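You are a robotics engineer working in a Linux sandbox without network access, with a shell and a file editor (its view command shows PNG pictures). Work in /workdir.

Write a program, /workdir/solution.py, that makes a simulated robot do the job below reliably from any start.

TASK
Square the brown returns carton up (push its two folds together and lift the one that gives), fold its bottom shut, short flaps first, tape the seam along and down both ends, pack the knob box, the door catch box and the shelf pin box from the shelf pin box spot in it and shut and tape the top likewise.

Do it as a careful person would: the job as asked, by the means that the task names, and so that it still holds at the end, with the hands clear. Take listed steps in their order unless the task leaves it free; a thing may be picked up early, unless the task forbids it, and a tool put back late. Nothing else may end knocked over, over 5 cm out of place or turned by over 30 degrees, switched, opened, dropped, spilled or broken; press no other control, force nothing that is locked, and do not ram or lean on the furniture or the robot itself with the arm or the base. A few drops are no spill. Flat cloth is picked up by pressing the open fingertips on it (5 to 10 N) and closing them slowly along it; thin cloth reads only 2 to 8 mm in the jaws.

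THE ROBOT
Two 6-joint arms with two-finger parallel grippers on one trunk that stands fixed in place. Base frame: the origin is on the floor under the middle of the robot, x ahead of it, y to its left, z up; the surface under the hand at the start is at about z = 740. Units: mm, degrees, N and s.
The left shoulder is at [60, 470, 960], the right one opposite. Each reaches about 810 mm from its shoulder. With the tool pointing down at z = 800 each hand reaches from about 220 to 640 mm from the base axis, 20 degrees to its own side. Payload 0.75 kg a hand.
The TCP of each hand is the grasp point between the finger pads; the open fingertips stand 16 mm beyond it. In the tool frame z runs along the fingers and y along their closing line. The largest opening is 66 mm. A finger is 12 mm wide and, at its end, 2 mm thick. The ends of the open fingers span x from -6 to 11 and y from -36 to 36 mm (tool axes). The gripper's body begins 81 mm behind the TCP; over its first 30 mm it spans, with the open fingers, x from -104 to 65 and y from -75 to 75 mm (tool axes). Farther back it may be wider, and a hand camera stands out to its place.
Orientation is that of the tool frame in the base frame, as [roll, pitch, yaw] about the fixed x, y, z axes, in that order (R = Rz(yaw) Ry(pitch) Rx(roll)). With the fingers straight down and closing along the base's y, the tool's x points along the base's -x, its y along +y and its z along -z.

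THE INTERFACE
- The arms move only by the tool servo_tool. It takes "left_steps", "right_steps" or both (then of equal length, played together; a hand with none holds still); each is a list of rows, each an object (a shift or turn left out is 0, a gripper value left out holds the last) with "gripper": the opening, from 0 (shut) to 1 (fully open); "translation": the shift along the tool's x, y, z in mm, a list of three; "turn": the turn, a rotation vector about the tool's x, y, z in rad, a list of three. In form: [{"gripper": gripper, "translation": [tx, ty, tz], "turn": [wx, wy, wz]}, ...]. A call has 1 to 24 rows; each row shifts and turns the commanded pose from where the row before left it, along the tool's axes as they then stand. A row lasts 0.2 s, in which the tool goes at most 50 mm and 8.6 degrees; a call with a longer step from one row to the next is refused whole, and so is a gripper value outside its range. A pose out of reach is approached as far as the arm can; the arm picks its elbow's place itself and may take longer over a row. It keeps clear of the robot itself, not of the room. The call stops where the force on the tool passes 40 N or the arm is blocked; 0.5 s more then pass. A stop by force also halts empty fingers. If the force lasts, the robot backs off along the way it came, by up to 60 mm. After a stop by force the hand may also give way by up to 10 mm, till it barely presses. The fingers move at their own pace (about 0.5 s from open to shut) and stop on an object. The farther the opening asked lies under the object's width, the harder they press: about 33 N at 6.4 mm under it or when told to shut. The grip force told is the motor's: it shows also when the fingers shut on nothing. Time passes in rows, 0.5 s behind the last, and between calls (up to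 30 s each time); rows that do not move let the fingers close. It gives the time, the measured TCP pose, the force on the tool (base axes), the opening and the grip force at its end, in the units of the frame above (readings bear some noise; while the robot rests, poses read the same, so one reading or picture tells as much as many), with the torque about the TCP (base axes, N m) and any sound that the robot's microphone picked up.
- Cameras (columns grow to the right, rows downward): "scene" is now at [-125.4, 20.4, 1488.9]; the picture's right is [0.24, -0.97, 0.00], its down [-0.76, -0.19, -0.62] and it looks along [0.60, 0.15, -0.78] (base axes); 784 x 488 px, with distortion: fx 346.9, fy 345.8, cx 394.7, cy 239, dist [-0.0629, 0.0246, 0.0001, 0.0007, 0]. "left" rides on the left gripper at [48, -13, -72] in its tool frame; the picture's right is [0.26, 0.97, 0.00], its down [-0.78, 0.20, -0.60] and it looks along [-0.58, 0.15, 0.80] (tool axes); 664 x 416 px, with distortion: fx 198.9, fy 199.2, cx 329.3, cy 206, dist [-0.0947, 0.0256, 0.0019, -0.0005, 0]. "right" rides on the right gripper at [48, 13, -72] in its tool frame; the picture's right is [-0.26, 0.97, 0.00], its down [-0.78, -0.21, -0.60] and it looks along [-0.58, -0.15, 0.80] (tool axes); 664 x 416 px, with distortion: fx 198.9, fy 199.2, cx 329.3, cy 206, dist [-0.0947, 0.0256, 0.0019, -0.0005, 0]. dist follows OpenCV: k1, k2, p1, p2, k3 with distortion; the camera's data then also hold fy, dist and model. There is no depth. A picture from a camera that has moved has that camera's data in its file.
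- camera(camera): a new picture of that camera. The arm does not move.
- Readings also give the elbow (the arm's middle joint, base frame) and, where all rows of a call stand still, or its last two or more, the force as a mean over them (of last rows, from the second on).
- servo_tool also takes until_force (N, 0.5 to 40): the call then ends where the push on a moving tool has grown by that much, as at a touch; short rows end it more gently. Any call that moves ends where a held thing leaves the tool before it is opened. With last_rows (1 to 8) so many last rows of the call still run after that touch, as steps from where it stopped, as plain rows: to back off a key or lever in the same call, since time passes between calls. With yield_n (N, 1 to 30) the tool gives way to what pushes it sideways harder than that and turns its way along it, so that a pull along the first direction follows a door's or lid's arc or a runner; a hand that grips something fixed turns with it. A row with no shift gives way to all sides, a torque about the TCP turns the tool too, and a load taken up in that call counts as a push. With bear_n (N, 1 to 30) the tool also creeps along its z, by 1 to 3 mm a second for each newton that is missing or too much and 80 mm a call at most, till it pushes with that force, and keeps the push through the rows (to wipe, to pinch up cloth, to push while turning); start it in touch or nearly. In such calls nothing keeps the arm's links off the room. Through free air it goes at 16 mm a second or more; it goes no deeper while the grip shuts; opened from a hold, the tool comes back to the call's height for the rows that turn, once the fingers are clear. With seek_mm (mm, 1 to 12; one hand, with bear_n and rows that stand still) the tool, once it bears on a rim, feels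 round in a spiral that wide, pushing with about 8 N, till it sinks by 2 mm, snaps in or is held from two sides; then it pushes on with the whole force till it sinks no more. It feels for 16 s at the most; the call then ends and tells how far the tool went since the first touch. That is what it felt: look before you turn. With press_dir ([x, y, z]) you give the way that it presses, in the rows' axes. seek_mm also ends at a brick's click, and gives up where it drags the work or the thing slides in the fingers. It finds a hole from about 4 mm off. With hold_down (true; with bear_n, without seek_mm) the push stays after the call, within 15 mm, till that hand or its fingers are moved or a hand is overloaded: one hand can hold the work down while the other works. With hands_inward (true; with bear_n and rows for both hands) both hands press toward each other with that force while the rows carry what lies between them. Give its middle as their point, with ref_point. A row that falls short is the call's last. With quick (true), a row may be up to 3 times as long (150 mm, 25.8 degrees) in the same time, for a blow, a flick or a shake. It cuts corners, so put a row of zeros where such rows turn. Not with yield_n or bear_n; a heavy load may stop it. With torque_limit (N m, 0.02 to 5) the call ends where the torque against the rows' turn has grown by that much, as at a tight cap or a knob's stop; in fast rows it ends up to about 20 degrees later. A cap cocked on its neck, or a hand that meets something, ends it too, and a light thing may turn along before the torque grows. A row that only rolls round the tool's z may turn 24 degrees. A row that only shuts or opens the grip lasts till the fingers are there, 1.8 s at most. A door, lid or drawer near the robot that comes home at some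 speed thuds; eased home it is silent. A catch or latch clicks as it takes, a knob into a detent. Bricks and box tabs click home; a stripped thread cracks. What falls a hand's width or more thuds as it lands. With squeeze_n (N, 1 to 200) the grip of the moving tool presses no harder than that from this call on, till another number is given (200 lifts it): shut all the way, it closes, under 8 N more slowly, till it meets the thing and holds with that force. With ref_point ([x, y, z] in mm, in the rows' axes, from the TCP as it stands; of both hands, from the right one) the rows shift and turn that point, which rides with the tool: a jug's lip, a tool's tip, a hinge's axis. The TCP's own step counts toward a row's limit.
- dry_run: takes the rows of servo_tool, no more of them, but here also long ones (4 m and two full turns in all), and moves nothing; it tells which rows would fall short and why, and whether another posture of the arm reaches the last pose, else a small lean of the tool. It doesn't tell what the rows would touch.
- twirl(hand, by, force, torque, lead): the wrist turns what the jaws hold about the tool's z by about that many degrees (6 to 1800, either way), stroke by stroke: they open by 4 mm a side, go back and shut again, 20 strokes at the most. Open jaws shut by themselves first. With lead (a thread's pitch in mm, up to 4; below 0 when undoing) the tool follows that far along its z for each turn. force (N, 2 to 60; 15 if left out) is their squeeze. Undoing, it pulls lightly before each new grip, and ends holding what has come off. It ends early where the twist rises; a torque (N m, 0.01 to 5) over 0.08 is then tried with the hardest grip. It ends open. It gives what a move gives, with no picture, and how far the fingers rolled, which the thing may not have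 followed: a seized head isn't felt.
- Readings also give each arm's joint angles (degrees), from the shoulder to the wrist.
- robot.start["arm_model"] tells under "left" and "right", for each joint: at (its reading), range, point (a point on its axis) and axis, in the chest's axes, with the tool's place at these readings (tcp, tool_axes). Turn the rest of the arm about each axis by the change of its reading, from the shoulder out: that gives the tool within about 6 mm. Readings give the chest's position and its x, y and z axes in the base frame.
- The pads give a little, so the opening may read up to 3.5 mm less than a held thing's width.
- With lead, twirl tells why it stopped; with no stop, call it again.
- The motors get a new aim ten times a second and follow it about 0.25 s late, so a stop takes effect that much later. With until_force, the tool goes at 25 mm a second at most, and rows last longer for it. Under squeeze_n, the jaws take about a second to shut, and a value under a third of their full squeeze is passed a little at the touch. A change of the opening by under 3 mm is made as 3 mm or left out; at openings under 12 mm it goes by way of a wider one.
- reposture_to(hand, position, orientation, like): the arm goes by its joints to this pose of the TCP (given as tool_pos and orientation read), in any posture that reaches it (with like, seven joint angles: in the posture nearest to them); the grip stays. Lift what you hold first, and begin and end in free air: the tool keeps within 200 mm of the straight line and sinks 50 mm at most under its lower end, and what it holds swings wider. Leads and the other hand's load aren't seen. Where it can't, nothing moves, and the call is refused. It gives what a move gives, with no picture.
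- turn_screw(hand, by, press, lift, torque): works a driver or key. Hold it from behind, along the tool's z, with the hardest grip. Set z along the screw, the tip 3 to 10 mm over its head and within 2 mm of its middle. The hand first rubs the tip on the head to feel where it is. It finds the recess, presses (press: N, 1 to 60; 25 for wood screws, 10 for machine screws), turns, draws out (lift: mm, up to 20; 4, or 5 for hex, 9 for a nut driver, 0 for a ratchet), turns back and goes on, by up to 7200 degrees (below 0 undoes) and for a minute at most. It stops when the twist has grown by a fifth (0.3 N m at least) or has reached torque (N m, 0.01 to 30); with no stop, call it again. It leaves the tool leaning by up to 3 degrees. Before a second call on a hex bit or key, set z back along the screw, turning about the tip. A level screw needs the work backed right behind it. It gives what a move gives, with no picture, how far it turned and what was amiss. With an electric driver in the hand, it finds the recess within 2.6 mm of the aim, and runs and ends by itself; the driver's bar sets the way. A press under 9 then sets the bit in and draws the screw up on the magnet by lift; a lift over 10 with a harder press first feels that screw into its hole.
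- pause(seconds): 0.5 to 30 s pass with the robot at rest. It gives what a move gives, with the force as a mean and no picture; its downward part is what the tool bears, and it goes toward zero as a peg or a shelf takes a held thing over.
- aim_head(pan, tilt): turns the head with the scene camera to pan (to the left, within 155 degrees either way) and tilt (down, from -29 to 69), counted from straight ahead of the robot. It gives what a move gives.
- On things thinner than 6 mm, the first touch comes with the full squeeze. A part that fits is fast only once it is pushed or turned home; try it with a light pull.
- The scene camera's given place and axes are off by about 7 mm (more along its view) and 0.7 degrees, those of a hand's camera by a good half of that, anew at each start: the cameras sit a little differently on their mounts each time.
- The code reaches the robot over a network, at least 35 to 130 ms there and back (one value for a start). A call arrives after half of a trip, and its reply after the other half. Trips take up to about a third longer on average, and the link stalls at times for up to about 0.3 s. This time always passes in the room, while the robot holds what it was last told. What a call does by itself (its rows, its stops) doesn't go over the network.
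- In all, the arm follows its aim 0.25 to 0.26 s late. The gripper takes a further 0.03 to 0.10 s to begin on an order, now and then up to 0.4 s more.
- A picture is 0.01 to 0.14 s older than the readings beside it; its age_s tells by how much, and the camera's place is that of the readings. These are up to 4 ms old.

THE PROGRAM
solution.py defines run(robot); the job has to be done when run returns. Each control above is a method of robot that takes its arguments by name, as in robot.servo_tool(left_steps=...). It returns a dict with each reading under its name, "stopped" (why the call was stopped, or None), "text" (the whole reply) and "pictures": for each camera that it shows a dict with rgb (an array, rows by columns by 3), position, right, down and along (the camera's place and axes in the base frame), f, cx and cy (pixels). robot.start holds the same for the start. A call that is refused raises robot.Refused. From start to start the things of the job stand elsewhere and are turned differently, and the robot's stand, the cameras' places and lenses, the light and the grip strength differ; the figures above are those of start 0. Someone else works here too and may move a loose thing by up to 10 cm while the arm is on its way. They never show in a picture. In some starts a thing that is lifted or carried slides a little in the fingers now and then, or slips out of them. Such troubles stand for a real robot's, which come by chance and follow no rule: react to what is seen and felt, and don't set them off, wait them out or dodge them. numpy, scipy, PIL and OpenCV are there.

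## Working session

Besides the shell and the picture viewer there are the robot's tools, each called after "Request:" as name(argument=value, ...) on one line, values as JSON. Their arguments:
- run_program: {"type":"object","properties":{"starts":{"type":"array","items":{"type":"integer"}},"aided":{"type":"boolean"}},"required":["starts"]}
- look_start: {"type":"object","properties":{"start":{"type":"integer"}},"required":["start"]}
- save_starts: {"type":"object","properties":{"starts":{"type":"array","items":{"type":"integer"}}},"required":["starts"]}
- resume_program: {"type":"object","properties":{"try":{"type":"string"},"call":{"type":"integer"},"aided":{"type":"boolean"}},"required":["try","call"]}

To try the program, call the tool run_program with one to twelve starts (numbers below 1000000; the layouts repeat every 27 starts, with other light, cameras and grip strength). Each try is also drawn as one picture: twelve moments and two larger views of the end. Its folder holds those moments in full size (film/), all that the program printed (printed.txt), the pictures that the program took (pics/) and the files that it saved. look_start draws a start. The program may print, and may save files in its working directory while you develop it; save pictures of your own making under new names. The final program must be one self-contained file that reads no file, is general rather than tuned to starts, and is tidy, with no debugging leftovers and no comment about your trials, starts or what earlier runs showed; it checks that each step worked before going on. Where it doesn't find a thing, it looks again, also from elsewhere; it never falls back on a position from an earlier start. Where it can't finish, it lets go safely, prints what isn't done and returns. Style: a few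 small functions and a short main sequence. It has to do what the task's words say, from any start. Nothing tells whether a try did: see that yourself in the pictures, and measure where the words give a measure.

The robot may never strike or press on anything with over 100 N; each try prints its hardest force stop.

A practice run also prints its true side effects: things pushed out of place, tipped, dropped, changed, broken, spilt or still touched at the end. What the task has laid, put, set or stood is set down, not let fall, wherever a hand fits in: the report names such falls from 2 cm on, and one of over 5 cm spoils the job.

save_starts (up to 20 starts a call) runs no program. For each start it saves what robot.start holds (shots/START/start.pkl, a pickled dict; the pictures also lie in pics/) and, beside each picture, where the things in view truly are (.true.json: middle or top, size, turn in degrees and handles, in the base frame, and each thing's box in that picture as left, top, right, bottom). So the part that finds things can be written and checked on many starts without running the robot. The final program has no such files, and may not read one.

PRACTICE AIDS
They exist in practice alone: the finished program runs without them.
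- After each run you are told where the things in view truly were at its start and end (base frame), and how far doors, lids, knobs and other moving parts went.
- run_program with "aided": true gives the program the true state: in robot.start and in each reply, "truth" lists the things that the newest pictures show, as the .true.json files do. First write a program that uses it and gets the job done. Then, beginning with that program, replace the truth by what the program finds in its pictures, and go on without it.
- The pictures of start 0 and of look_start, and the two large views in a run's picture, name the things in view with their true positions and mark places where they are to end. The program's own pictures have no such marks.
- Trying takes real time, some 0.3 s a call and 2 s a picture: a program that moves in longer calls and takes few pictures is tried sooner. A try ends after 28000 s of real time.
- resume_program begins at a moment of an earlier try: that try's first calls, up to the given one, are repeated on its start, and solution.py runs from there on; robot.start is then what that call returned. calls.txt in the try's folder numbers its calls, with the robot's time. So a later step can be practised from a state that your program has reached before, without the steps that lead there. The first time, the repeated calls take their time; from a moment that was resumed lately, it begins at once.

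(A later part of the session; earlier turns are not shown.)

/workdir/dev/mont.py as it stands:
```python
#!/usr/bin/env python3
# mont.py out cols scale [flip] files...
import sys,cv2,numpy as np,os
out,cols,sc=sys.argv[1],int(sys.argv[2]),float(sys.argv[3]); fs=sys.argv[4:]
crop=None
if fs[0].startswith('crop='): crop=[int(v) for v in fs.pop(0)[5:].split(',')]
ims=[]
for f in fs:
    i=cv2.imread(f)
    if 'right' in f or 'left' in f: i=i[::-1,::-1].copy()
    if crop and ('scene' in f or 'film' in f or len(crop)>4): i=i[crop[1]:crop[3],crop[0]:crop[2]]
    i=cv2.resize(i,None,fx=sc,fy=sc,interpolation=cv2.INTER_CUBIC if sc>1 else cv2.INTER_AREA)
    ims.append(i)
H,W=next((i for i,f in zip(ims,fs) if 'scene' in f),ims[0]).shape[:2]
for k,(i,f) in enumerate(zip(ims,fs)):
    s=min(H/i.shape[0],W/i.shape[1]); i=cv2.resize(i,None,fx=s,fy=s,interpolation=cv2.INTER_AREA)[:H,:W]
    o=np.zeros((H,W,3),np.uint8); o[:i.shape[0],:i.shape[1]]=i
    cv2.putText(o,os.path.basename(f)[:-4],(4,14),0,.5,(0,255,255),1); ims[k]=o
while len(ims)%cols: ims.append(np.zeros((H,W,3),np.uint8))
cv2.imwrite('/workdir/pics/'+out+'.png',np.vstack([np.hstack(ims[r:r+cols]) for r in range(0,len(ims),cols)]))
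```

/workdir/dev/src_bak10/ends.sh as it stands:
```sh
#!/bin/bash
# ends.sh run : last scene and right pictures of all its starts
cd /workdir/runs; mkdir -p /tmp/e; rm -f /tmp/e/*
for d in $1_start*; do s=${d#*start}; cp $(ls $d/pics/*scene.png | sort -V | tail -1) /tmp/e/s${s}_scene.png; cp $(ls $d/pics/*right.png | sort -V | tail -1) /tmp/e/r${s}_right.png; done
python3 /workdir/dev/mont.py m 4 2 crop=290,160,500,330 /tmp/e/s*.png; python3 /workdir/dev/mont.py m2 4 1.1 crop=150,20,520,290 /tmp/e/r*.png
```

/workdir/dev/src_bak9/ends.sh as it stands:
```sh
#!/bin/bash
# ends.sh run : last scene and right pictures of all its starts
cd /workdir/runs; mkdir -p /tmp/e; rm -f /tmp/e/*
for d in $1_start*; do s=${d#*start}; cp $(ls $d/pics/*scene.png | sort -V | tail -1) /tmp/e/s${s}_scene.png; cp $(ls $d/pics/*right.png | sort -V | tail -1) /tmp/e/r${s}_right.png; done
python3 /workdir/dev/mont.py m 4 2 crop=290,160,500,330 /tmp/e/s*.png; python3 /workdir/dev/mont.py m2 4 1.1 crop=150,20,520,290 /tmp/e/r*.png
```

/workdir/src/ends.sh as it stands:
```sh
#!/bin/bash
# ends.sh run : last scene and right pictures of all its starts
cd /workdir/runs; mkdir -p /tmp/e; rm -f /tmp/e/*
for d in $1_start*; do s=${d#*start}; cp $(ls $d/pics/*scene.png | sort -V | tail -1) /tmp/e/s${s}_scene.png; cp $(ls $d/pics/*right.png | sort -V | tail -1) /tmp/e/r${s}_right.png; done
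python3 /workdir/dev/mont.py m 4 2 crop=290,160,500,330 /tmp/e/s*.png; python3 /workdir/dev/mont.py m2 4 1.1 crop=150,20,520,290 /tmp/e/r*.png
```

Request:
run_program(starts=[66,67,68,69,70,71,72,73,74,75,76,77])

```text
start 66: the program ran to its end; ended at 1517 s after 473 calls; force stops 0; side effects: none; picture: runs/078_start66/film.png
truly, at the start (base frame, mm): knob box middle [369.0, 119.0, 759.0], turned -108.0 degrees; brown returns carton inside top [465.0, -126.0, 828.0], turned -91.0 degrees; door catch box middle [542.0, 178.0, 755.0], turned 82.0 degrees; shelf pin box middle [648.0, 104.0, 757.0], turned -84.0 degrees; brown returns carton left bottom flap middle [420.0, -90.0, 749.0], turned to 0.0 degrees (shut 90.0, open 0.0); brown returns carton front bottom flap middle [416.0, -125.0, 742.0], turned to 0.0 degrees (shut 90.0, open 0.0); brown returns carton back bottom flap middle [412.0, -295.0, 752.0], turned to 0.0 degrees (shut 90.0, open 0.0); brown returns carton left wall middle [510.0, -92.0, 749.0], turned to 2.0 degrees (shut 90.0, open 0.0); brown returns carton back wall middle [506.0, -297.0, 752.0], turned to 178.0 degrees (shut 90.0, open 0.0)
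truly, at the end (base frame, mm): brown returns carton middle [471.0, -24.0, 792.0], turned -50.0 degrees; knob box middle [433.0, -53.0, 766.0], turned -52.0 degrees; brown returns carton inside top [404.0, -80.0, 748.0], turned -50.0 degrees; door catch box middle [379.0, -104.0, 762.0], turned 129.0 degrees; shelf pin box middle [425.0, -66.0, 802.0], turned 40.0 degrees; red tape gun middle [513.0, -491.0, 769.0], turned 33.0 degrees
truly, parts that move: brown returns carton left bottom flap turns from 90 (shut) to 0 (open) degrees: 0 at the start, 0 to 150.2 on the way, 89.7 at the end; brown returns carton front bottom flap turns from 90 (shut) to 0 (open) degrees: 0 at the start, -0.3 to 90.3 on the way, 90 at the end; brown returns carton back bottom flap turns from 90 (shut) to 0 (open) degrees: 0 at the start, 0 to 90.4 on the way, 90 at the end; brown returns carton left wall turns from 90 (shut) to 0 (open) degrees: 2 at the start, 2 to 135 on the way, 88.4 at the end; brown returns carton back wall turns from 90 (shut) to 0 (open) degrees: 178 at the start, 45 to 178 on the way, 91.6 at the end; brown returns carton left top flap turns from 90 (shut) to 0 (open) degrees: 0 at the start, 0 to 149.9 on the way, 91.5 at the end; brown returns carton front top flap turns from 90 (shut) to 0 (open) degrees: 0 at the start, -59.6 to 90.4 on the way, 90.3 at the end; brown returns carton back top flap turns from 90 (shut) to 0 (open) degrees: 0 at the start, -63.5 to 90.3 on the way, 90.2 at the end
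The carton is packed and taped.

start 67: the program ran to its end; ended at 1565 s after 500 calls; force stops 0; side effects: none; picture: runs/078_start67/film.png
truly, at the start (base frame, mm): knob box middle [349.0, 160.0, 759.0], turned 163.0 degrees; brown returns carton inside top [413.0, -74.0, 828.0], turned -79.0 degrees; door catch box middle [478.0, 165.0, 755.0], turned 88.0 degrees; shelf pin box middle [585.0, 170.0, 757.0], turned -103.0 degrees; brown returns carton left bottom flap middle [362.0, -49.0, 749.0], turned to 0.0 degrees (shut 90.0, open 0.0); brown returns carton front bottom flap middle [365.0, -84.0, 742.0], turned to 0.0 degrees (shut 90.0, open 0.0); brown returns carton back bottom flap middle [397.0, -251.0, 752.0], turned to 0.0 degrees (shut 90.0, open 0.0); brown returns carton left wall middle [450.0, -32.0, 749.0], turned to 2.0 degrees (shut 90.0, open 0.0); brown returns carton back wall middle [489.0, -233.0, 752.0], turned to 178.0 degrees (shut 90.0, open 0.0); brown returns carton left top flap middle [538.0, -14.0, 749.0], turned to 0.0 degrees (shut 90.0, open 0.0); brown returns carton front top flap middle [549.0, -48.0, 742.0], turned to 0.0 degrees (shut 90.0, open 0.0); brown returns carton back top flap middle [581.0, -215.0, 752.0], turned to 0.0 degrees (shut 90.0, open 0.0); red tape gun middle [492.0, -448.0, 769.0], turned 27.0 degrees
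truly, at the end (base frame, mm): brown returns carton middle [472.0, -25.0, 792.0], turned -50.0 degrees; knob box middle [434.0, -58.0, 766.0], turned 128.0 degrees; brown returns carton inside top [405.0, -81.0, 748.0], turned -50.0 degrees; door catch box middle [378.0, -106.0, 762.0], turned 130.0 degrees; shelf pin box middle [423.0, -69.0, 802.0], turned 40.0 degrees; red tape gun middle [485.0, -447.0, 769.0], turned 31.0 degrees
truly, parts that move: brown returns carton left bottom flap turns from 90 (shut) to 0 (open) degrees: 0 at the start, 0 to 149.7 on the way, 89.7 at the end; brown returns carton front bottom flap turns from 90 (shut) to 0 (open) degrees: 0 at the start, 0 to 90.3 on the way, 90 at the end; brown returns carton back bottom flap turns from 90 (shut) to 0 (open) degrees: 0 at the start, 0 to 90.3 on the way, 90 at the end; brown returns carton left wall turns from 90 (shut) to 0 (open) degrees: 2 at the start, 2 to 135 on the way, 88.4 at the end; brown returns carton back wall turns from 90 (shut) to 0 (open) degrees: 178 at the start, 45 to 178 on the way, 91.6 at the end; brown returns carton left top flap turns from 90 (shut) to 0 (open) degrees: 0 at the start, 0 to 150 on the way, 91.6 at the end; brown returns carton front top flap turns from 90 (shut) to 0 (open) degrees: 0 at the start, -57.2 to 90.4 on the way, 90.3 at the end; brown returns carton back top flap turns from 90 (shut) to 0 (open) degrees: 0 at the start, -61.5 to 90.3 on the way, 90.3 at the end
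make room on the table: stopped in row 11 (left hand): the held thing left the tool; the commanded pose is now the measured one
pack the shelf pin box: stopped in row 6 (left hand): the held thing left the tool; the commanded pose is now the measured one
The carton is packed and taped.

start 68: the program ran to its end; ended at 1636 s after 525 calls; force stops 0; side effects: none; picture: runs/078_start68/film.png
truly, at the start (base frame, mm): knob box middle [293.0, 165.0, 759.0], turned -70.0 degrees; brown returns carton inside top [365.0, -105.0, 828.0], turned -90.0 degrees; door catch box middle [382.0, 142.0, 755.0], turned 76.0 degrees; shelf pin box middle [520.0, 120.0, 757.0], turned -81.0 degrees; brown returns carton back wall middle [410.0, -275.0, 752.0], turned to 178.0 degrees (shut 90.0, open 0.0); brown returns carton back bottom flap middle [316.0, -275.0, 752.0], turned to 0.0 degrees (shut 90.0, open 0.0); brown returns carton front bottom flap middle [316.0, -105.0, 742.0], turned to 0.0 degrees (shut 90.0, open 0.0); brown returns carton left wall middle [410.0, -70.0, 749.0], turned to 2.0 degrees (shut 90.0, open 0.0); brown returns carton left bottom flap middle [320.0, -70.0, 749.0], turned to 0.0 degrees (shut 90.0, open 0.0); brown returns carton back top flap middle [504.0, -275.0, 752.0], turned to 0.0 degrees (shut 90.0, open 0.0); brown returns carton front top flap middle [504.0, -105.0, 742.0], turned to 0.0 degrees (shut 90.0, open 0.0); brown returns carton left top flap middle [500.0, -70.0, 749.0], turned to 0.0 degrees (shut 90.0, open 0.0); red tape gun middle [420.0, -550.0, 769.0], turned 10.0 degrees
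truly, at the end (base frame, mm): brown returns carton middle [470.0, -12.0, 792.0], turned -49.0 degrees; knob box middle [437.0, -51.0, 766.0], turned -52.0 degrees; brown returns carton inside top [405.0, -69.0, 748.0], turned -49.0 degrees; door catch box middle [380.0, -100.0, 762.0], turned 130.0 degrees; shelf pin box middle [423.0, -58.0, 802.0], turned 39.0 degrees; red tape gun middle [434.0, -547.0, 769.0], turned 11.0 degrees
truly, parts that move: brown returns carton back wall turns from 90 (shut) to 0 (open) degrees: 178 at the start, 45 to 178 on the way, 91.6 at the end; brown returns carton back bottom flap turns from 90 (shut) to 0 (open) degrees: 0 at the start, 0 to 90.4 on the way, 90 at the end; brown returns carton front bottom flap turns from 90 (shut) to 0 (open) degrees: 0 at the start, 0 to 90.3 on the way, 90 at the end; brown returns carton left wall turns from 90 (shut) to 0 (open) degrees: 2 at the start, 2 to 135 on the way, 88.4 at the end; brown returns carton left bottom flap turns from 90 (shut) to 0 (open) degrees: 0 at the start, 0 to 150 on the way, 89.7 at the end; brown returns carton back top flap turns from 90 (shut) to 0 (open) degrees: 0 at the start, -60.8 to 90.3 on the way, 90.2 at the end; brown returns carton front top flap turns from 90 (shut) to 0 (open) degrees: 0 at the start, -56.3 to 90.4 on the way, 90.3 at the end; brown returns carton left top flap turns from 90 (shut) to 0 (open) degrees: 0 at the start, 0 to 149.9 on the way, 91.2 at the end
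pack the shelf pin box: stopped in row 4 (left hand): the held thing left the tool; the commanded pose is now the measured one
The carton is packed and taped.

start 69: the program ran to its end; ended at 1501 s after 472 calls; force stops 0; side effects: none; picture: runs/078_start69/film.png
truly, at the start (base frame, mm): knob box middle [396.0, 165.0, 759.0], turned -78.0 degrees; brown returns carton inside top [418.0, -78.0, 828.0], turned -81.0 degrees; door catch box middle [519.0, 165.0, 755.0], turned -113.0 degrees; shelf pin box middle [617.0, 92.0, 757.0], turned -57.0 degrees; brown returns carton left bottom flap middle [368.0, -51.0, 749.0], turned to 0.0 degrees (shut 90.0, open 0.0); brown returns carton front bottom flap middle [370.0, -86.0, 742.0], turned to 0.0 degrees (shut 90.0, open 0.0); brown returns carton back bottom flap middle [397.0, -254.0, 752.0], turned to 0.0 degrees (shut 90.0, open 0.0); brown returns carton left wall middle [457.0, -36.0, 749.0], turned to 2.0 degrees (shut 90.0, open 0.0); brown returns carton back wall middle [490.0, -239.0, 752.0], turned to 178.0 degrees (shut 90.0, open 0.0); brown returns carton left top flap middle [546.0, -22.0, 749.0], turned to 0.0 degrees (shut 90.0, open 0.0); brown returns carton front top flap middle [555.0, -56.0, 742.0], turned to 0.0 degrees (shut 90.0, open 0.0); brown returns carton back top flap middle [582.0, -224.0, 752.0], turned to 0.0 degrees (shut 90.0, open 0.0)
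truly, at the end (base frame, mm): brown returns carton middle [468.0, -16.0, 792.0], turned -49.0 degrees; knob box middle [434.0, -49.0, 766.0], turned -48.0 degrees; brown returns carton inside top [403.0, -73.0, 748.0], turned -49.0 degrees; door catch box middle [377.0, -99.0, 762.0], turned -49.0 degrees; shelf pin box middle [418.0, -59.0, 802.0], turned 40.0 degrees; red tape gun middle [552.0, -578.0, 769.0], turned 18.0 degrees
truly, parts that move: brown returns carton left bottom flap turns from 90 (shut) to 0 (open) degrees: 0 at the start, 0 to 149.8 on the way, 89.7 at the end; brown returns carton front bottom flap turns from 90 (shut) to 0 (open) degrees: 0 at the start, 0 to 90.3 on the way, 90 at the end; brown returns carton back bottom flap turns from 90 (shut) to 0 (open) degrees: 0 at the start, 0 to 90.4 on the way, 90 at the end; brown returns carton left wall turns from 90 (shut) to 0 (open) degrees: 2 at the start, 2 to 135 on the way, 88.6 at the end; brown returns carton back wall turns from 90 (shut) to 0 (open) degrees: 178 at the start, 45 to 178 on the way, 91.4 at the end; brown returns carton left top flap turns from 90 (shut) to 0 (open) degrees: 0 at the start, -0.3 to 149.5 on the way, 90.9 at the end; brown returns carton front top flap turns from 90 (shut) to 0 (open) degrees: 0 at the start, -57.6 to 90.3 on the way, 90.3 at the end; brown returns carton back top flap turns from 90 (shut) to 0 (open) degrees: 0 at the start, -60.5 to 90.3 on the way, 90.2 at the end
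make room on the table: the knob box has been moved
The carton is packed and taped.

start 70: the program ran to its end; ended at 1438 s after 447 calls; force stops 0; side effects: none; picture: runs/078_start70/film.png
truly, at the start (base frame, mm): knob box middle [342.0, 197.0, 759.0], turned 122.0 degrees; brown returns carton inside top [415.0, -55.0, 828.0], turned -90.0 degrees; door catch box middle [446.0, 149.0, 755.0], turned -100.0 degrees; shelf pin box middle [570.0, 170.0, 757.0], turned -81.0 degrees; brown returns carton front bottom flap middle [366.0, -55.0, 742.0], turned to 0.0 degrees (shut 90.0, open 0.0); brown returns carton left bottom flap middle [370.0, -20.0, 749.0], turned to 0.0 degrees (shut 90.0, open 0.0); brown returns carton back bottom flap middle [366.0, -225.0, 752.0], turned to 0.0 degrees (shut 90.0, open 0.0); brown returns carton left wall middle [460.0, -20.0, 749.0], turned to 2.0 degrees (shut 90.0, open 0.0); brown returns carton back wall middle [460.0, -225.0, 752.0], turned to 178.0 degrees (shut 90.0, open 0.0); brown returns carton left top flap middle [550.0, -20.0, 749.0], turned to 0.0 degrees (shut 90.0, open 0.0); brown returns carton front top flap middle [554.0, -55.0, 742.0], turned to 0.0 degrees (shut 90.0, open 0.0); brown returns carton back top flap middle [554.0, -225.0, 752.0], turned to 0.0 degrees (shut 90.0, open 0.0)
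truly, at the end (base frame, mm): brown returns carton middle [472.0, -24.0, 792.0], turned -50.0 degrees; knob box middle [434.0, -65.0, 765.0], turned 131.0 degrees; brown returns carton inside top [405.0, -80.0, 748.0], turned -50.0 degrees; door catch box middle [383.0, -110.0, 762.0], turned -49.0 degrees; shelf pin box middle [426.0, -67.0, 800.0], turned 40.0 degrees; red tape gun middle [482.0, -493.0, 769.0], turned 13.0 degrees
truly, parts that move: brown returns carton front bottom flap turns from 90 (shut) to 0 (open) degrees: 0 at the start, 0 to 90.3 on the way, 90 at the end; brown returns carton left bottom flap turns from 90 (shut) to 0 (open) degrees: 0 at the start, 0 to 150 on the way, 89.7 at the end; brown returns carton back bottom flap turns from 90 (shut) to 0 (open) degrees: 0 at the start, 0 to 90.4 on the way, 90 at the end; brown returns carton left wall turns from 90 (shut) to 0 (open) degrees: 2 at the start, 2 to 135 on the way, 88.3 at the end; brown returns carton back wall turns from 90 (shut) to 0 (open) degrees: 178 at the start, 45 to 178 on the way, 91.7 at the end; brown returns carton left top flap turns from 90 (shut) to 0 (open) degrees: 0 at the start, 0 to 150.2 on the way, 91.7 at the end; brown returns carton front top flap turns from 90 (shut) to 0 (open) degrees: 0 at the start, -55.2 to 90.4 on the way, 90.3 at the end; brown returns carton back top flap turns from 90 (shut) to 0 (open) degrees: 0 at the start, -59.9 to 90.3 on the way, 90.2 at the end
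The carton is packed and taped.

start 71: the program ran to its end; ended at 1476 s after 458 calls; force stops 0; side effects: none; picture: runs/078_start71/film.png
truly, at the start (base frame, mm): knob box middle [289.0, 156.0, 759.0], turned -92.0 degrees; brown returns carton inside top [405.0, -86.0, 828.0], turned -92.0 degrees; door catch box middle [440.0, 129.0, 755.0], turned -86.0 degrees; shelf pin box middle [557.0, 81.0, 757.0], turned -98.0 degrees; brown returns carton left bottom flap middle [361.0, -49.0, 749.0], turned to 0.0 degrees (shut 90.0, open 0.0); brown returns carton front bottom flap middle [356.0, -84.0, 742.0], turned to 0.0 degrees (shut 90.0, open 0.0); brown returns carton left wall middle [451.0, -53.0, 749.0], turned to 2.0 degrees (shut 90.0, open 0.0); brown returns carton back bottom flap middle [349.0, -254.0, 752.0], turned to 0.0 degrees (shut 90.0, open 0.0); brown returns carton back wall middle [443.0, -258.0, 752.0], turned to 178.0 degrees (shut 90.0, open 0.0); brown returns carton left top flap middle [541.0, -56.0, 749.0], turned to 0.0 degrees (shut 90.0, open 0.0); brown returns carton front top flap middle [544.0, -91.0, 742.0], turned to 0.0 degrees (shut 90.0, open 0.0); brown returns carton back top flap middle [537.0, -261.0, 752.0], turned to 0.0 degrees (shut 90.0, open 0.0)
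truly, at the end (base frame, mm): brown returns carton middle [466.0, -22.0, 792.0], turned -49.0 degrees; knob box middle [430.0, -57.0, 766.0], turned -52.0 degrees; brown returns carton inside top [400.0, -79.0, 748.0], turned -49.0 degrees; door catch box middle [371.0, -104.0, 762.0], turned -51.0 degrees; shelf pin box middle [418.0, -67.0, 802.0], turned 40.0 degrees; red tape gun middle [458.0, -571.0, 769.0], turned -5.0 degrees
truly, parts that move: brown returns carton left bottom flap turns from 90 (shut) to 0 (open) degrees: 0 at the start, 0 to 149.5 on the way, 89.7 at the end; brown returns carton front bottom flap turns from 90 (shut) to 0 (open) degrees: 0 at the start, 0 to 90.3 on the way, 90 at the end; brown returns carton left wall turns from 90 (shut) to 0 (open) degrees: 2 at the start, 2 to 135 on the way, 88.4 at the end; brown returns carton back bottom flap turns from 90 (shut) to 0 (open) degrees: 0 at the start, 0 to 90.4 on the way, 90 at the end; brown returns carton back wall turns from 90 (shut) to 0 (open) degrees: 178 at the start, 45 to 178 on the way, 91.6 at the end; brown returns carton left top flap turns from 90 (shut) to 0 (open) degrees: 0 at the start, 0 to 149.2 on the way, 92 at the end; brown returns carton front top flap turns from 90 (shut) to 0 (open) degrees: 0 at the start, -61.3 to 90.4 on the way, 90.3 at the end; brown returns carton back top flap turns from 90 (shut) to 0 (open) degrees: 0 at the start, -61.6 to 90.3 on the way, 90.2 at the end
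The carton is packed and taped.

start 72: the program ran to its end; ended at 1637 s after 524 calls; force stops 0; side effects: none; picture: runs/078_start72/film.png
truly, at the start (base frame, mm): knob box middle [335.0, 79.0, 759.0], turned 143.0 degrees; brown returns carton inside top [422.0, -110.0, 828.0], turned -110.0 degrees; door catch box middle [495.0, 199.0, 755.0], turned 59.0 degrees; shelf pin box middle [598.0, 79.0, 757.0], turned -80.0 degrees; brown returns carton back bottom flap middle [317.0, -252.0, 752.0], turned to 0.0 degrees (shut 90.0, open 0.0); brown returns carton back wall middle [405.0, -285.0, 752.0], turned to 178.0 degrees (shut 90.0, open 0.0); brown returns carton front bottom flap middle [376.0, -93.0, 742.0], turned to 0.0 degrees (shut 90.0, open 0.0); brown returns carton left bottom flap middle [392.0, -61.0, 749.0], turned to 0.0 degrees (shut 90.0, open 0.0); brown returns carton left wall middle [476.0, -93.0, 749.0], turned to 2.0 degrees (shut 90.0, open 0.0); brown returns carton back top flap middle [493.0, -317.0, 752.0], turned to 0.0 degrees (shut 90.0, open 0.0); brown returns carton front top flap middle [552.0, -158.0, 742.0], turned to 0.0 degrees (shut 90.0, open 0.0); brown returns carton left top flap middle [560.0, -124.0, 749.0], turned to 0.0 degrees (shut 90.0, open 0.0)
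truly, at the end (base frame, mm): brown returns carton middle [467.0, -13.0, 792.0], turned -50.0 degrees; knob box middle [429.0, -49.0, 766.0], turned 130.0 degrees; brown returns carton inside top [401.0, -69.0, 748.0], turned -50.0 degrees; door catch box middle [372.0, -97.0, 762.0], turned 130.0 degrees; shelf pin box middle [420.0, -60.0, 802.0], turned 40.0 degrees; red tape gun middle [524.0, -562.0, 769.0], turned 2.0 degrees
truly, parts that move: brown returns carton back bottom flap turns from 90 (shut) to 0 (open) degrees: 0 at the start, 0 to 90.4 on the way, 90 at the end; brown returns carton back wall turns from 90 (shut) to 0 (open) degrees: 178 at the start, 45 to 178 on the way, 91.4 at the end; brown returns carton front bottom flap turns from 90 (shut) to 0 (open) degrees: 0 at the start, 0 to 90.3 on the way, 90 at the end; brown returns carton left bottom flap turns from 90 (shut) to 0 (open) degrees: 0 at the start, 0 to 150 on the way, 89.7 at the end; brown returns carton left wall turns from 90 (shut) to 0 (open) degrees: 2 at the start, 2 to 135 on the way, 88.6 at the end; brown returns carton back top flap turns from 90 (shut) to 0 (open) degrees: 0 at the start, -60.5 to 90.3 on the way, 90.2 at the end; brown returns carton front top flap turns from 90 (shut) to 0 (open) degrees: 0 at the start, -53.1 to 90.4 on the way, 90.3 at the end; brown returns carton left top flap turns from 90 (shut) to 0 (open) degrees: 0 at the start, 0 to 149.8 on the way, 91.6 at the end
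make room on the table: the knob box has been moved
The carton is packed and taped.

start 73: the program ran to its end; ended at 1416 s after 443 calls; force stops 0; side effects: none; picture: runs/078_start73/film.png
truly, at the start (base frame, mm): knob box middle [304.0, 119.0, 759.0], turned -134.0 degrees; brown returns carton inside top [333.0, -119.0, 828.0], turned -75.0 degrees; door catch box middle [398.0, 150.0, 755.0], turned -94.0 degrees; shelf pin box middle [523.0, 101.0, 757.0], turned -97.0 degrees; brown returns carton back wall middle [421.0, -270.0, 752.0], turned to 178.0 degrees (shut 90.0, open 0.0); brown returns carton back top flap middle [512.0, -245.0, 752.0], turned to 0.0 degrees (shut 90.0, open 0.0); brown returns carton back bottom flap middle [331.0, -295.0, 752.0], turned to 0.0 degrees (shut 90.0, open 0.0); brown returns carton left wall middle [367.0, -73.0, 749.0], turned to 2.0 degrees (shut 90.0, open 0.0); brown returns carton front top flap middle [467.0, -82.0, 742.0], turned to 0.0 degrees (shut 90.0, open 0.0); brown returns carton front bottom flap middle [286.0, -132.0, 742.0], turned to 0.0 degrees (shut 90.0, open 0.0); brown returns carton left top flap middle [454.0, -49.0, 749.0], turned to 0.0 degrees (shut 90.0, open 0.0); brown returns carton left bottom flap middle [280.0, -97.0, 749.0], turned to 0.0 degrees (shut 90.0, open 0.0); red tape gun middle [432.0, -512.0, 769.0], turned 36.0 degrees; carton leaflet middle [769.0, -171.0, 873.0], turned -81.0 degrees
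truly, at the end (base frame, mm): brown returns carton middle [466.0, -10.0, 792.0], turned -49.0 degrees; knob box middle [427.0, -44.0, 766.0], turned -52.0 degrees; brown returns carton inside top [400.0, -67.0, 748.0], turned -49.0 degrees; door catch box middle [373.0, -94.0, 762.0], turned -50.0 degrees; shelf pin box middle [416.0, -56.0, 802.0], turned 41.0 degrees; red tape gun middle [457.0, -494.0, 769.0], turned 37.0 degrees
truly, parts that move: brown returns carton back wall turns from 90 (shut) to 0 (open) degrees: 178 at the start, 45 to 178 on the way, 91.2 at the end; brown returns carton back top flap turns from 90 (shut) to 0 (open) degrees: 0 at the start, -61.9 to 90.3 on the way, 90.2 at the end; brown returns carton back bottom flap turns from 90 (shut) to 0 (open) degrees: 0 at the start, 0 to 90.4 on the way, 90 at the end; brown returns carton left wall turns from 90 (shut) to 0 (open) degrees: 2 at the start, 2 to 135 on the way, 88.8 at the end; brown returns carton front top flap turns from 90 (shut) to 0 (open) degrees: 0 at the start, -56.5 to 90.4 on the way, 90.3 at the end; brown returns carton front bottom flap turns from 90 (shut) to 0 (open) degrees: 0 at the start, 0 to 90.3 on the way, 90 at the end; brown returns carton left top flap turns from 90 (shut) to 0 (open) degrees: 0 at the start, 0 to 149.4 on the way, 91.4 at the end; brown returns carton left bottom flap turns from 90 (shut) to 0 (open) degrees: 0 at the start, 0 to 149.6 on the way, 89.7 at the end
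The carton is packed and taped.

start 74: the program ran to its end; ended at 1561 s after 505 calls; force stops 0; side effects: none; picture: runs/078_start74/film.png
truly, at the start (base frame, mm): knob box middle [360.0, 167.0, 759.0], turned 8.0 degrees; brown returns carton inside top [446.0, -69.0, 828.0], turned -74.0 degrees; door catch box middle [468.0, 165.0, 755.0], turned 58.0 degrees; shelf pin box middle [585.0, 160.0, 757.0], turned -92.0 degrees; brown returns carton left bottom flap middle [392.0, -47.0, 749.0], turned to 0.0 degrees (shut 90.0, open 0.0); brown returns carton left wall middle [479.0, -23.0, 749.0], turned to 2.0 degrees (shut 90.0, open 0.0); brown returns carton front bottom flap middle [398.0, -82.0, 742.0], turned to 0.0 degrees (shut 90.0, open 0.0); brown returns carton left top flap middle [566.0, 2.0, 749.0], turned to 0.0 degrees (shut 90.0, open 0.0); brown returns carton front top flap middle [579.0, -31.0, 742.0], turned to 0.0 degrees (shut 90.0, open 0.0); brown returns carton back bottom flap middle [444.0, -246.0, 752.0], turned to 0.0 degrees (shut 90.0, open 0.0); brown returns carton back wall middle [535.0, -220.0, 752.0], turned to 178.0 degrees (shut 90.0, open 0.0)
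truly, at the end (base frame, mm): brown returns carton middle [472.0, -24.0, 792.0], turned -51.0 degrees; knob box middle [439.0, -58.0, 766.0], turned -52.0 degrees; brown returns carton inside top [405.0, -79.0, 748.0], turned -51.0 degrees; door catch box middle [380.0, -104.0, 762.0], turned 129.0 degrees; shelf pin box middle [427.0, -64.0, 802.0], turned 39.0 degrees; red tape gun middle [501.0, -554.0, 769.0], turned -2.0 degrees
truly, parts that move: brown returns carton left bottom flap turns from 90 (shut) to 0 (open) degrees: 0 at the start, 0 to 149.8 on the way, 89.7 at the end; brown returns carton left wall turns from 90 (shut) to 0 (open) degrees: 2 at the start, 2 to 135 on the way, 88.2 at the end; brown returns carton front bottom flap turns from 90 (shut) to 0 (open) degrees: 0 at the start, 0 to 90.3 on the way, 90 at the end; brown returns carton left top flap turns from 90 (shut) to 0 (open) degrees: 0 at the start, 0 to 150.2 on the way, 91.7 at the end; brown returns carton front top flap turns from 90 (shut) to 0 (open) degrees: 0 at the start, -58.3 to 90.4 on the way, 90.3 at the end; brown returns carton back bottom flap turns from 90 (shut) to 0 (open) degrees: 0 at the start, 0 to 90.4 on the way, 90 at the end; brown returns carton back wall turns from 90 (shut) to 0 (open) degrees: 178 at the start, 45 to 178 on the way, 91.8 at the end; brown returns carton back top flap turns from 90 (shut) to 0 (open) degrees: 0 at the start, -59.7 to 90.3 on the way, 90.2 at the end
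make room on the table: the knob box has been moved
pack the door catch box: stopped in row 4 (left hand): the held thing left the tool; the commanded pose is now the measured one
The carton is packed and taped.

start 75: the program ran to its end; ended at 1381 s after 439 calls; force stops 0; side effects: none; picture: runs/078_start75/film.png
truly, at the start (base frame, mm): knob box middle [346.0, 160.0, 759.0], turned -49.0 degrees; brown returns carton inside top [408.0, -47.0, 828.0], turned -106.0 degrees; door catch box middle [463.0, 226.0, 755.0], turned -101.0 degrees; shelf pin box middle [575.0, 129.0, 757.0], turned -114.0 degrees; brown returns carton front bottom flap middle [361.0, -34.0, 742.0], turned to 0.0 degrees (shut 90.0, open 0.0); brown returns carton left bottom flap middle [375.0, -1.0, 749.0], turned to 0.0 degrees (shut 90.0, open 0.0); brown returns carton back bottom flap middle [313.0, -197.0, 752.0], turned to 0.0 degrees (shut 90.0, open 0.0); brown returns carton left wall middle [461.0, -26.0, 749.0], turned to 2.0 degrees (shut 90.0, open 0.0); brown returns carton back wall middle [404.0, -223.0, 752.0], turned to 178.0 degrees (shut 90.0, open 0.0); brown returns carton front top flap middle [541.0, -86.0, 742.0], turned to 0.0 degrees (shut 90.0, open 0.0); brown returns carton left top flap middle [547.0, -51.0, 749.0], turned to 0.0 degrees (shut 90.0, open 0.0); brown returns carton back top flap middle [494.0, -249.0, 752.0], turned to 0.0 degrees (shut 90.0, open 0.0)
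truly, at the end (base frame, mm): brown returns carton middle [466.0, -14.0, 792.0], turned -49.0 degrees; knob box middle [432.0, -51.0, 766.0], turned -50.0 degrees; brown returns carton inside top [400.0, -71.0, 748.0], turned -49.0 degrees; door catch box middle [375.0, -99.0, 762.0], turned -50.0 degrees; shelf pin box middle [417.0, -59.0, 802.0], turned 40.0 degrees; red tape gun middle [486.0, -510.0, 769.0], turned 5.0 degrees
truly, parts that move: brown returns carton front bottom flap turns from 90 (shut) to 0 (open) degrees: 0 at the start, 0 to 90.3 on the way, 90 at the end; brown returns carton left bottom flap turns from 90 (shut) to 0 (open) degrees: 0 at the start, 0 to 150.3 on the way, 89.7 at the end; brown returns carton back bottom flap turns from 90 (shut) to 0 (open) degrees: 0 at the start, 0 to 90.4 on the way, 90 at the end; brown returns carton left wall turns from 90 (shut) to 0 (open) degrees: 2 at the start, 2 to 135 on the way, 88.2 at the end; brown returns carton back wall turns from 90 (shut) to 0 (open) degrees: 178 at the start, 45 to 178 on the way, 91.8 at the end; brown returns carton front top flap turns from 90 (shut) to 0 (open) degrees: 0 at the start, -57.7 to 90.3 on the way, 90.3 at the end; brown returns carton left top flap turns from 90 (shut) to 0 (open) degrees: 0 at the start, 0 to 150 on the way, 91.4 at the end; brown returns carton back top flap turns from 90 (shut) to 0 (open) degrees: 0 at the start, -62.2 to 90.3 on the way, 90.2 at the end
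The carton is packed and taped.

start 76: the program ran to its end; ended at 1425 s after 447 calls; force stops 0; side effects: none; picture: runs/078_start76/film.png
truly, at the start (base frame, mm): knob box middle [342.0, 185.0, 759.0], turned 163.0 degrees; brown returns carton inside top [364.0, -67.0, 828.0], turned -82.0 degrees; door catch box middle [494.0, 222.0, 755.0], turned -90.0 degrees; shelf pin box middle [575.0, 188.0, 757.0], turned -92.0 degrees; brown returns carton front bottom flap middle [315.0, -74.0, 742.0], turned to 0.0 degrees (shut 90.0, open 0.0); brown returns carton left bottom flap middle [314.0, -39.0, 749.0], turned to 0.0 degrees (shut 90.0, open 0.0); brown returns carton back bottom flap middle [340.0, -243.0, 752.0], turned to 0.0 degrees (shut 90.0, open 0.0); brown returns carton left wall middle [403.0, -26.0, 749.0], turned to 2.0 degrees (shut 90.0, open 0.0); brown returns carton back wall middle [432.0, -229.0, 752.0], turned to 178.0 degrees (shut 90.0, open 0.0); brown returns carton front top flap middle [501.0, -47.0, 742.0], turned to 0.0 degrees (shut 90.0, open 0.0); brown returns carton left top flap middle [492.0, -13.0, 749.0], turned to 0.0 degrees (shut 90.0, open 0.0); brown returns carton back top flap middle [525.0, -215.0, 752.0], turned to 0.0 degrees (shut 90.0, open 0.0)
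truly, at the end (base frame, mm): brown returns carton middle [467.0, -14.0, 792.0], turned -49.0 degrees; knob box middle [429.0, -47.0, 766.0], turned 127.0 degrees; brown returns carton inside top [402.0, -71.0, 748.0], turned -49.0 degrees; door catch box middle [377.0, -100.0, 762.0], turned -48.0 degrees; shelf pin box middle [417.0, -60.0, 802.0], turned 40.0 degrees; red tape gun middle [505.0, -515.0, 769.0], turned 3.0 degrees
truly, parts that move: brown returns carton front bottom flap turns from 90 (shut) to 0 (open) degrees: 0 at the start, -0.6 to 90.3 on the way, 90 at the end; brown returns carton left bottom flap turns from 90 (shut) to 0 (open) degrees: 0 at the start, 0 to 149.8 on the way, 89.7 at the end; brown returns carton back bottom flap turns from 90 (shut) to 0 (open) degrees: 0 at the start, 0 to 90.3 on the way, 90 at the end; brown returns carton left wall turns from 90 (shut) to 0 (open) degrees: 2 at the start, 2 to 135 on the way, 88.2 at the end; brown returns carton back wall turns from 90 (shut) to 0 (open) degrees: 178 at the start, 45 to 178 on the way, 91.8 at the end; brown returns carton front top flap turns from 90 (shut) to 0 (open) degrees: 0 at the start, -56.6 to 90.4 on the way, 90.3 at the end; brown returns carton left top flap turns from 90 (shut) to 0 (open) degrees: 0 at the start, 0 to 150.1 on the way, 91.6 at the end; brown returns carton back top flap turns from 90 (shut) to 0 (open) degrees: 0 at the start, -62.6 to 90.3 on the way, 90.2 at the end
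The carton is packed and taped.

start 77: the program ran to its end; ended at 1429 s after 454 calls; force stops 0; side effects: none; picture: runs/078_start77/film.png
truly, at the start (base frame, mm): brown returns carton middle [454.0, -60.0, 742.0], turned -94.0 degrees; knob box middle [311.0, 202.0, 759.0], turned 131.0 degrees; brown returns carton inside top [409.0, -57.0, 828.0], turned -94.0 degrees; door catch box middle [414.0, 234.0, 755.0], turned -72.0 degrees; shelf pin box middle [537.0, 138.0, 757.0], turned -96.0 degrees; brown returns carton back bottom flap middle [349.0, -223.0, 752.0], turned to 0.0 degrees (shut 90.0, open 0.0); brown returns carton front bottom flap middle [360.0, -53.0, 742.0], turned to 0.0 degrees (shut 90.0, open 0.0); brown returns carton left bottom flap middle [366.0, -19.0, 749.0], turned to 0.0 degrees (shut 90.0, open 0.0); brown returns carton back wall middle [442.0, -229.0, 752.0], turned to 178.0 degrees (shut 90.0, open 0.0); brown returns carton left wall middle [456.0, -25.0, 749.0], turned to 2.0 degrees (shut 90.0, open 0.0); brown returns carton back top flap middle [536.0, -236.0, 752.0], turned to 0.0 degrees (shut 90.0, open 0.0); brown returns carton front top flap middle [547.0, -66.0, 742.0], turned to 0.0 degrees (shut 90.0, open 0.0); brown returns carton left top flap middle [546.0, -31.0, 749.0], turned to 0.0 degrees (shut 90.0, open 0.0)
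truly, at the end (base frame, mm): brown returns carton middle [469.0, -22.0, 792.0], turned -50.0 degrees; knob box middle [433.0, -57.0, 766.0], turned 130.0 degrees; brown returns carton inside top [403.0, -78.0, 748.0], turned -50.0 degrees; door catch box middle [377.0, -105.0, 762.0], turned -50.0 degrees; shelf pin box middle [422.0, -69.0, 802.0], turned 40.0 degrees; red tape gun middle [451.0, -484.0, 769.0], turned 11.0 degrees
truly, parts that move: brown returns carton back bottom flap turns from 90 (shut) to 0 (open) degrees: 0 at the start, 0 to 90.3 on the way, 90 at the end; brown returns carton front bottom flap turns from 90 (shut) to 0 (open) degrees: 0 at the start, -0.1 to 90.3 on the way, 90 at the end; brown returns carton left bottom flap turns from 90 (shut) to 0 (open) degrees: 0 at the start, 0 to 149.8 on the way, 89.7 at the end; brown returns carton back wall turns from 90 (shut) to 0 (open) degrees: 178 at the start, 45 to 178 on the way, 92.1 at the end; brown returns carton left wall turns from 90 (shut) to 0 (open) degrees: 2 at the start, 2 to 135 on the way, 87.9 at the end; brown returns carton back top flap turns from 90 (shut) to 0 (open) degrees: 0 at the start, -61.8 to 90.3 on the way, 90.2 at the end; brown returns carton front top flap turns from 90 (shut) to 0 (open) degrees: 0 at the start, -57.2 to 90.4 on the way, 90.3 at the end; brown returns carton left top flap turns from 90 (shut) to 0 (open) degrees: 0 at the start, 0 to 149.6 on the way, 91.2 at the end
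The carton is packed and taped.
```

```bash
cd /workdir/src; ./ends.sh 078; for s in 66 67 68 69 70 71 72 73 74 75 76 77; do echo -n "$s: "; tr '\n' '|' < ../runs/078_start$s/printed.txt | cut -c1-400; echo; done
```

```text
66: The carton is packed and taped.|

67: make room on the table: stopped in row 11 (left hand): the held thing left the tool; the commanded pose is now the measured one|pack the shelf pin box: stopped in row 6 (left hand): the held thing left the tool; the commanded pose is now the measured one|The carton is packed and taped.|

68: pack the shelf pin box: stopped in row 4 (left hand): the held thing left the tool; the commanded pose is now the measured one|The carton is packed and taped.|

69: make room on the table: the knob box has been moved|The carton is packed and taped.|

70: The carton is packed and taped.|

71: The carton is packed and taped.|

72: make room on the table: the knob box has been moved|The carton is packed and taped.|

73: The carton is packed and taped.|

74: make room on the table: the knob box has been moved|pack the door catch box: stopped in row 4 (left hand): the held thing left the tool; the commanded pose is now the measured one|The carton is packed and taped.|

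75: The carton is packed and taped.|

76: The carton is packed and taped.|

77: The carton is packed and taped.|
```

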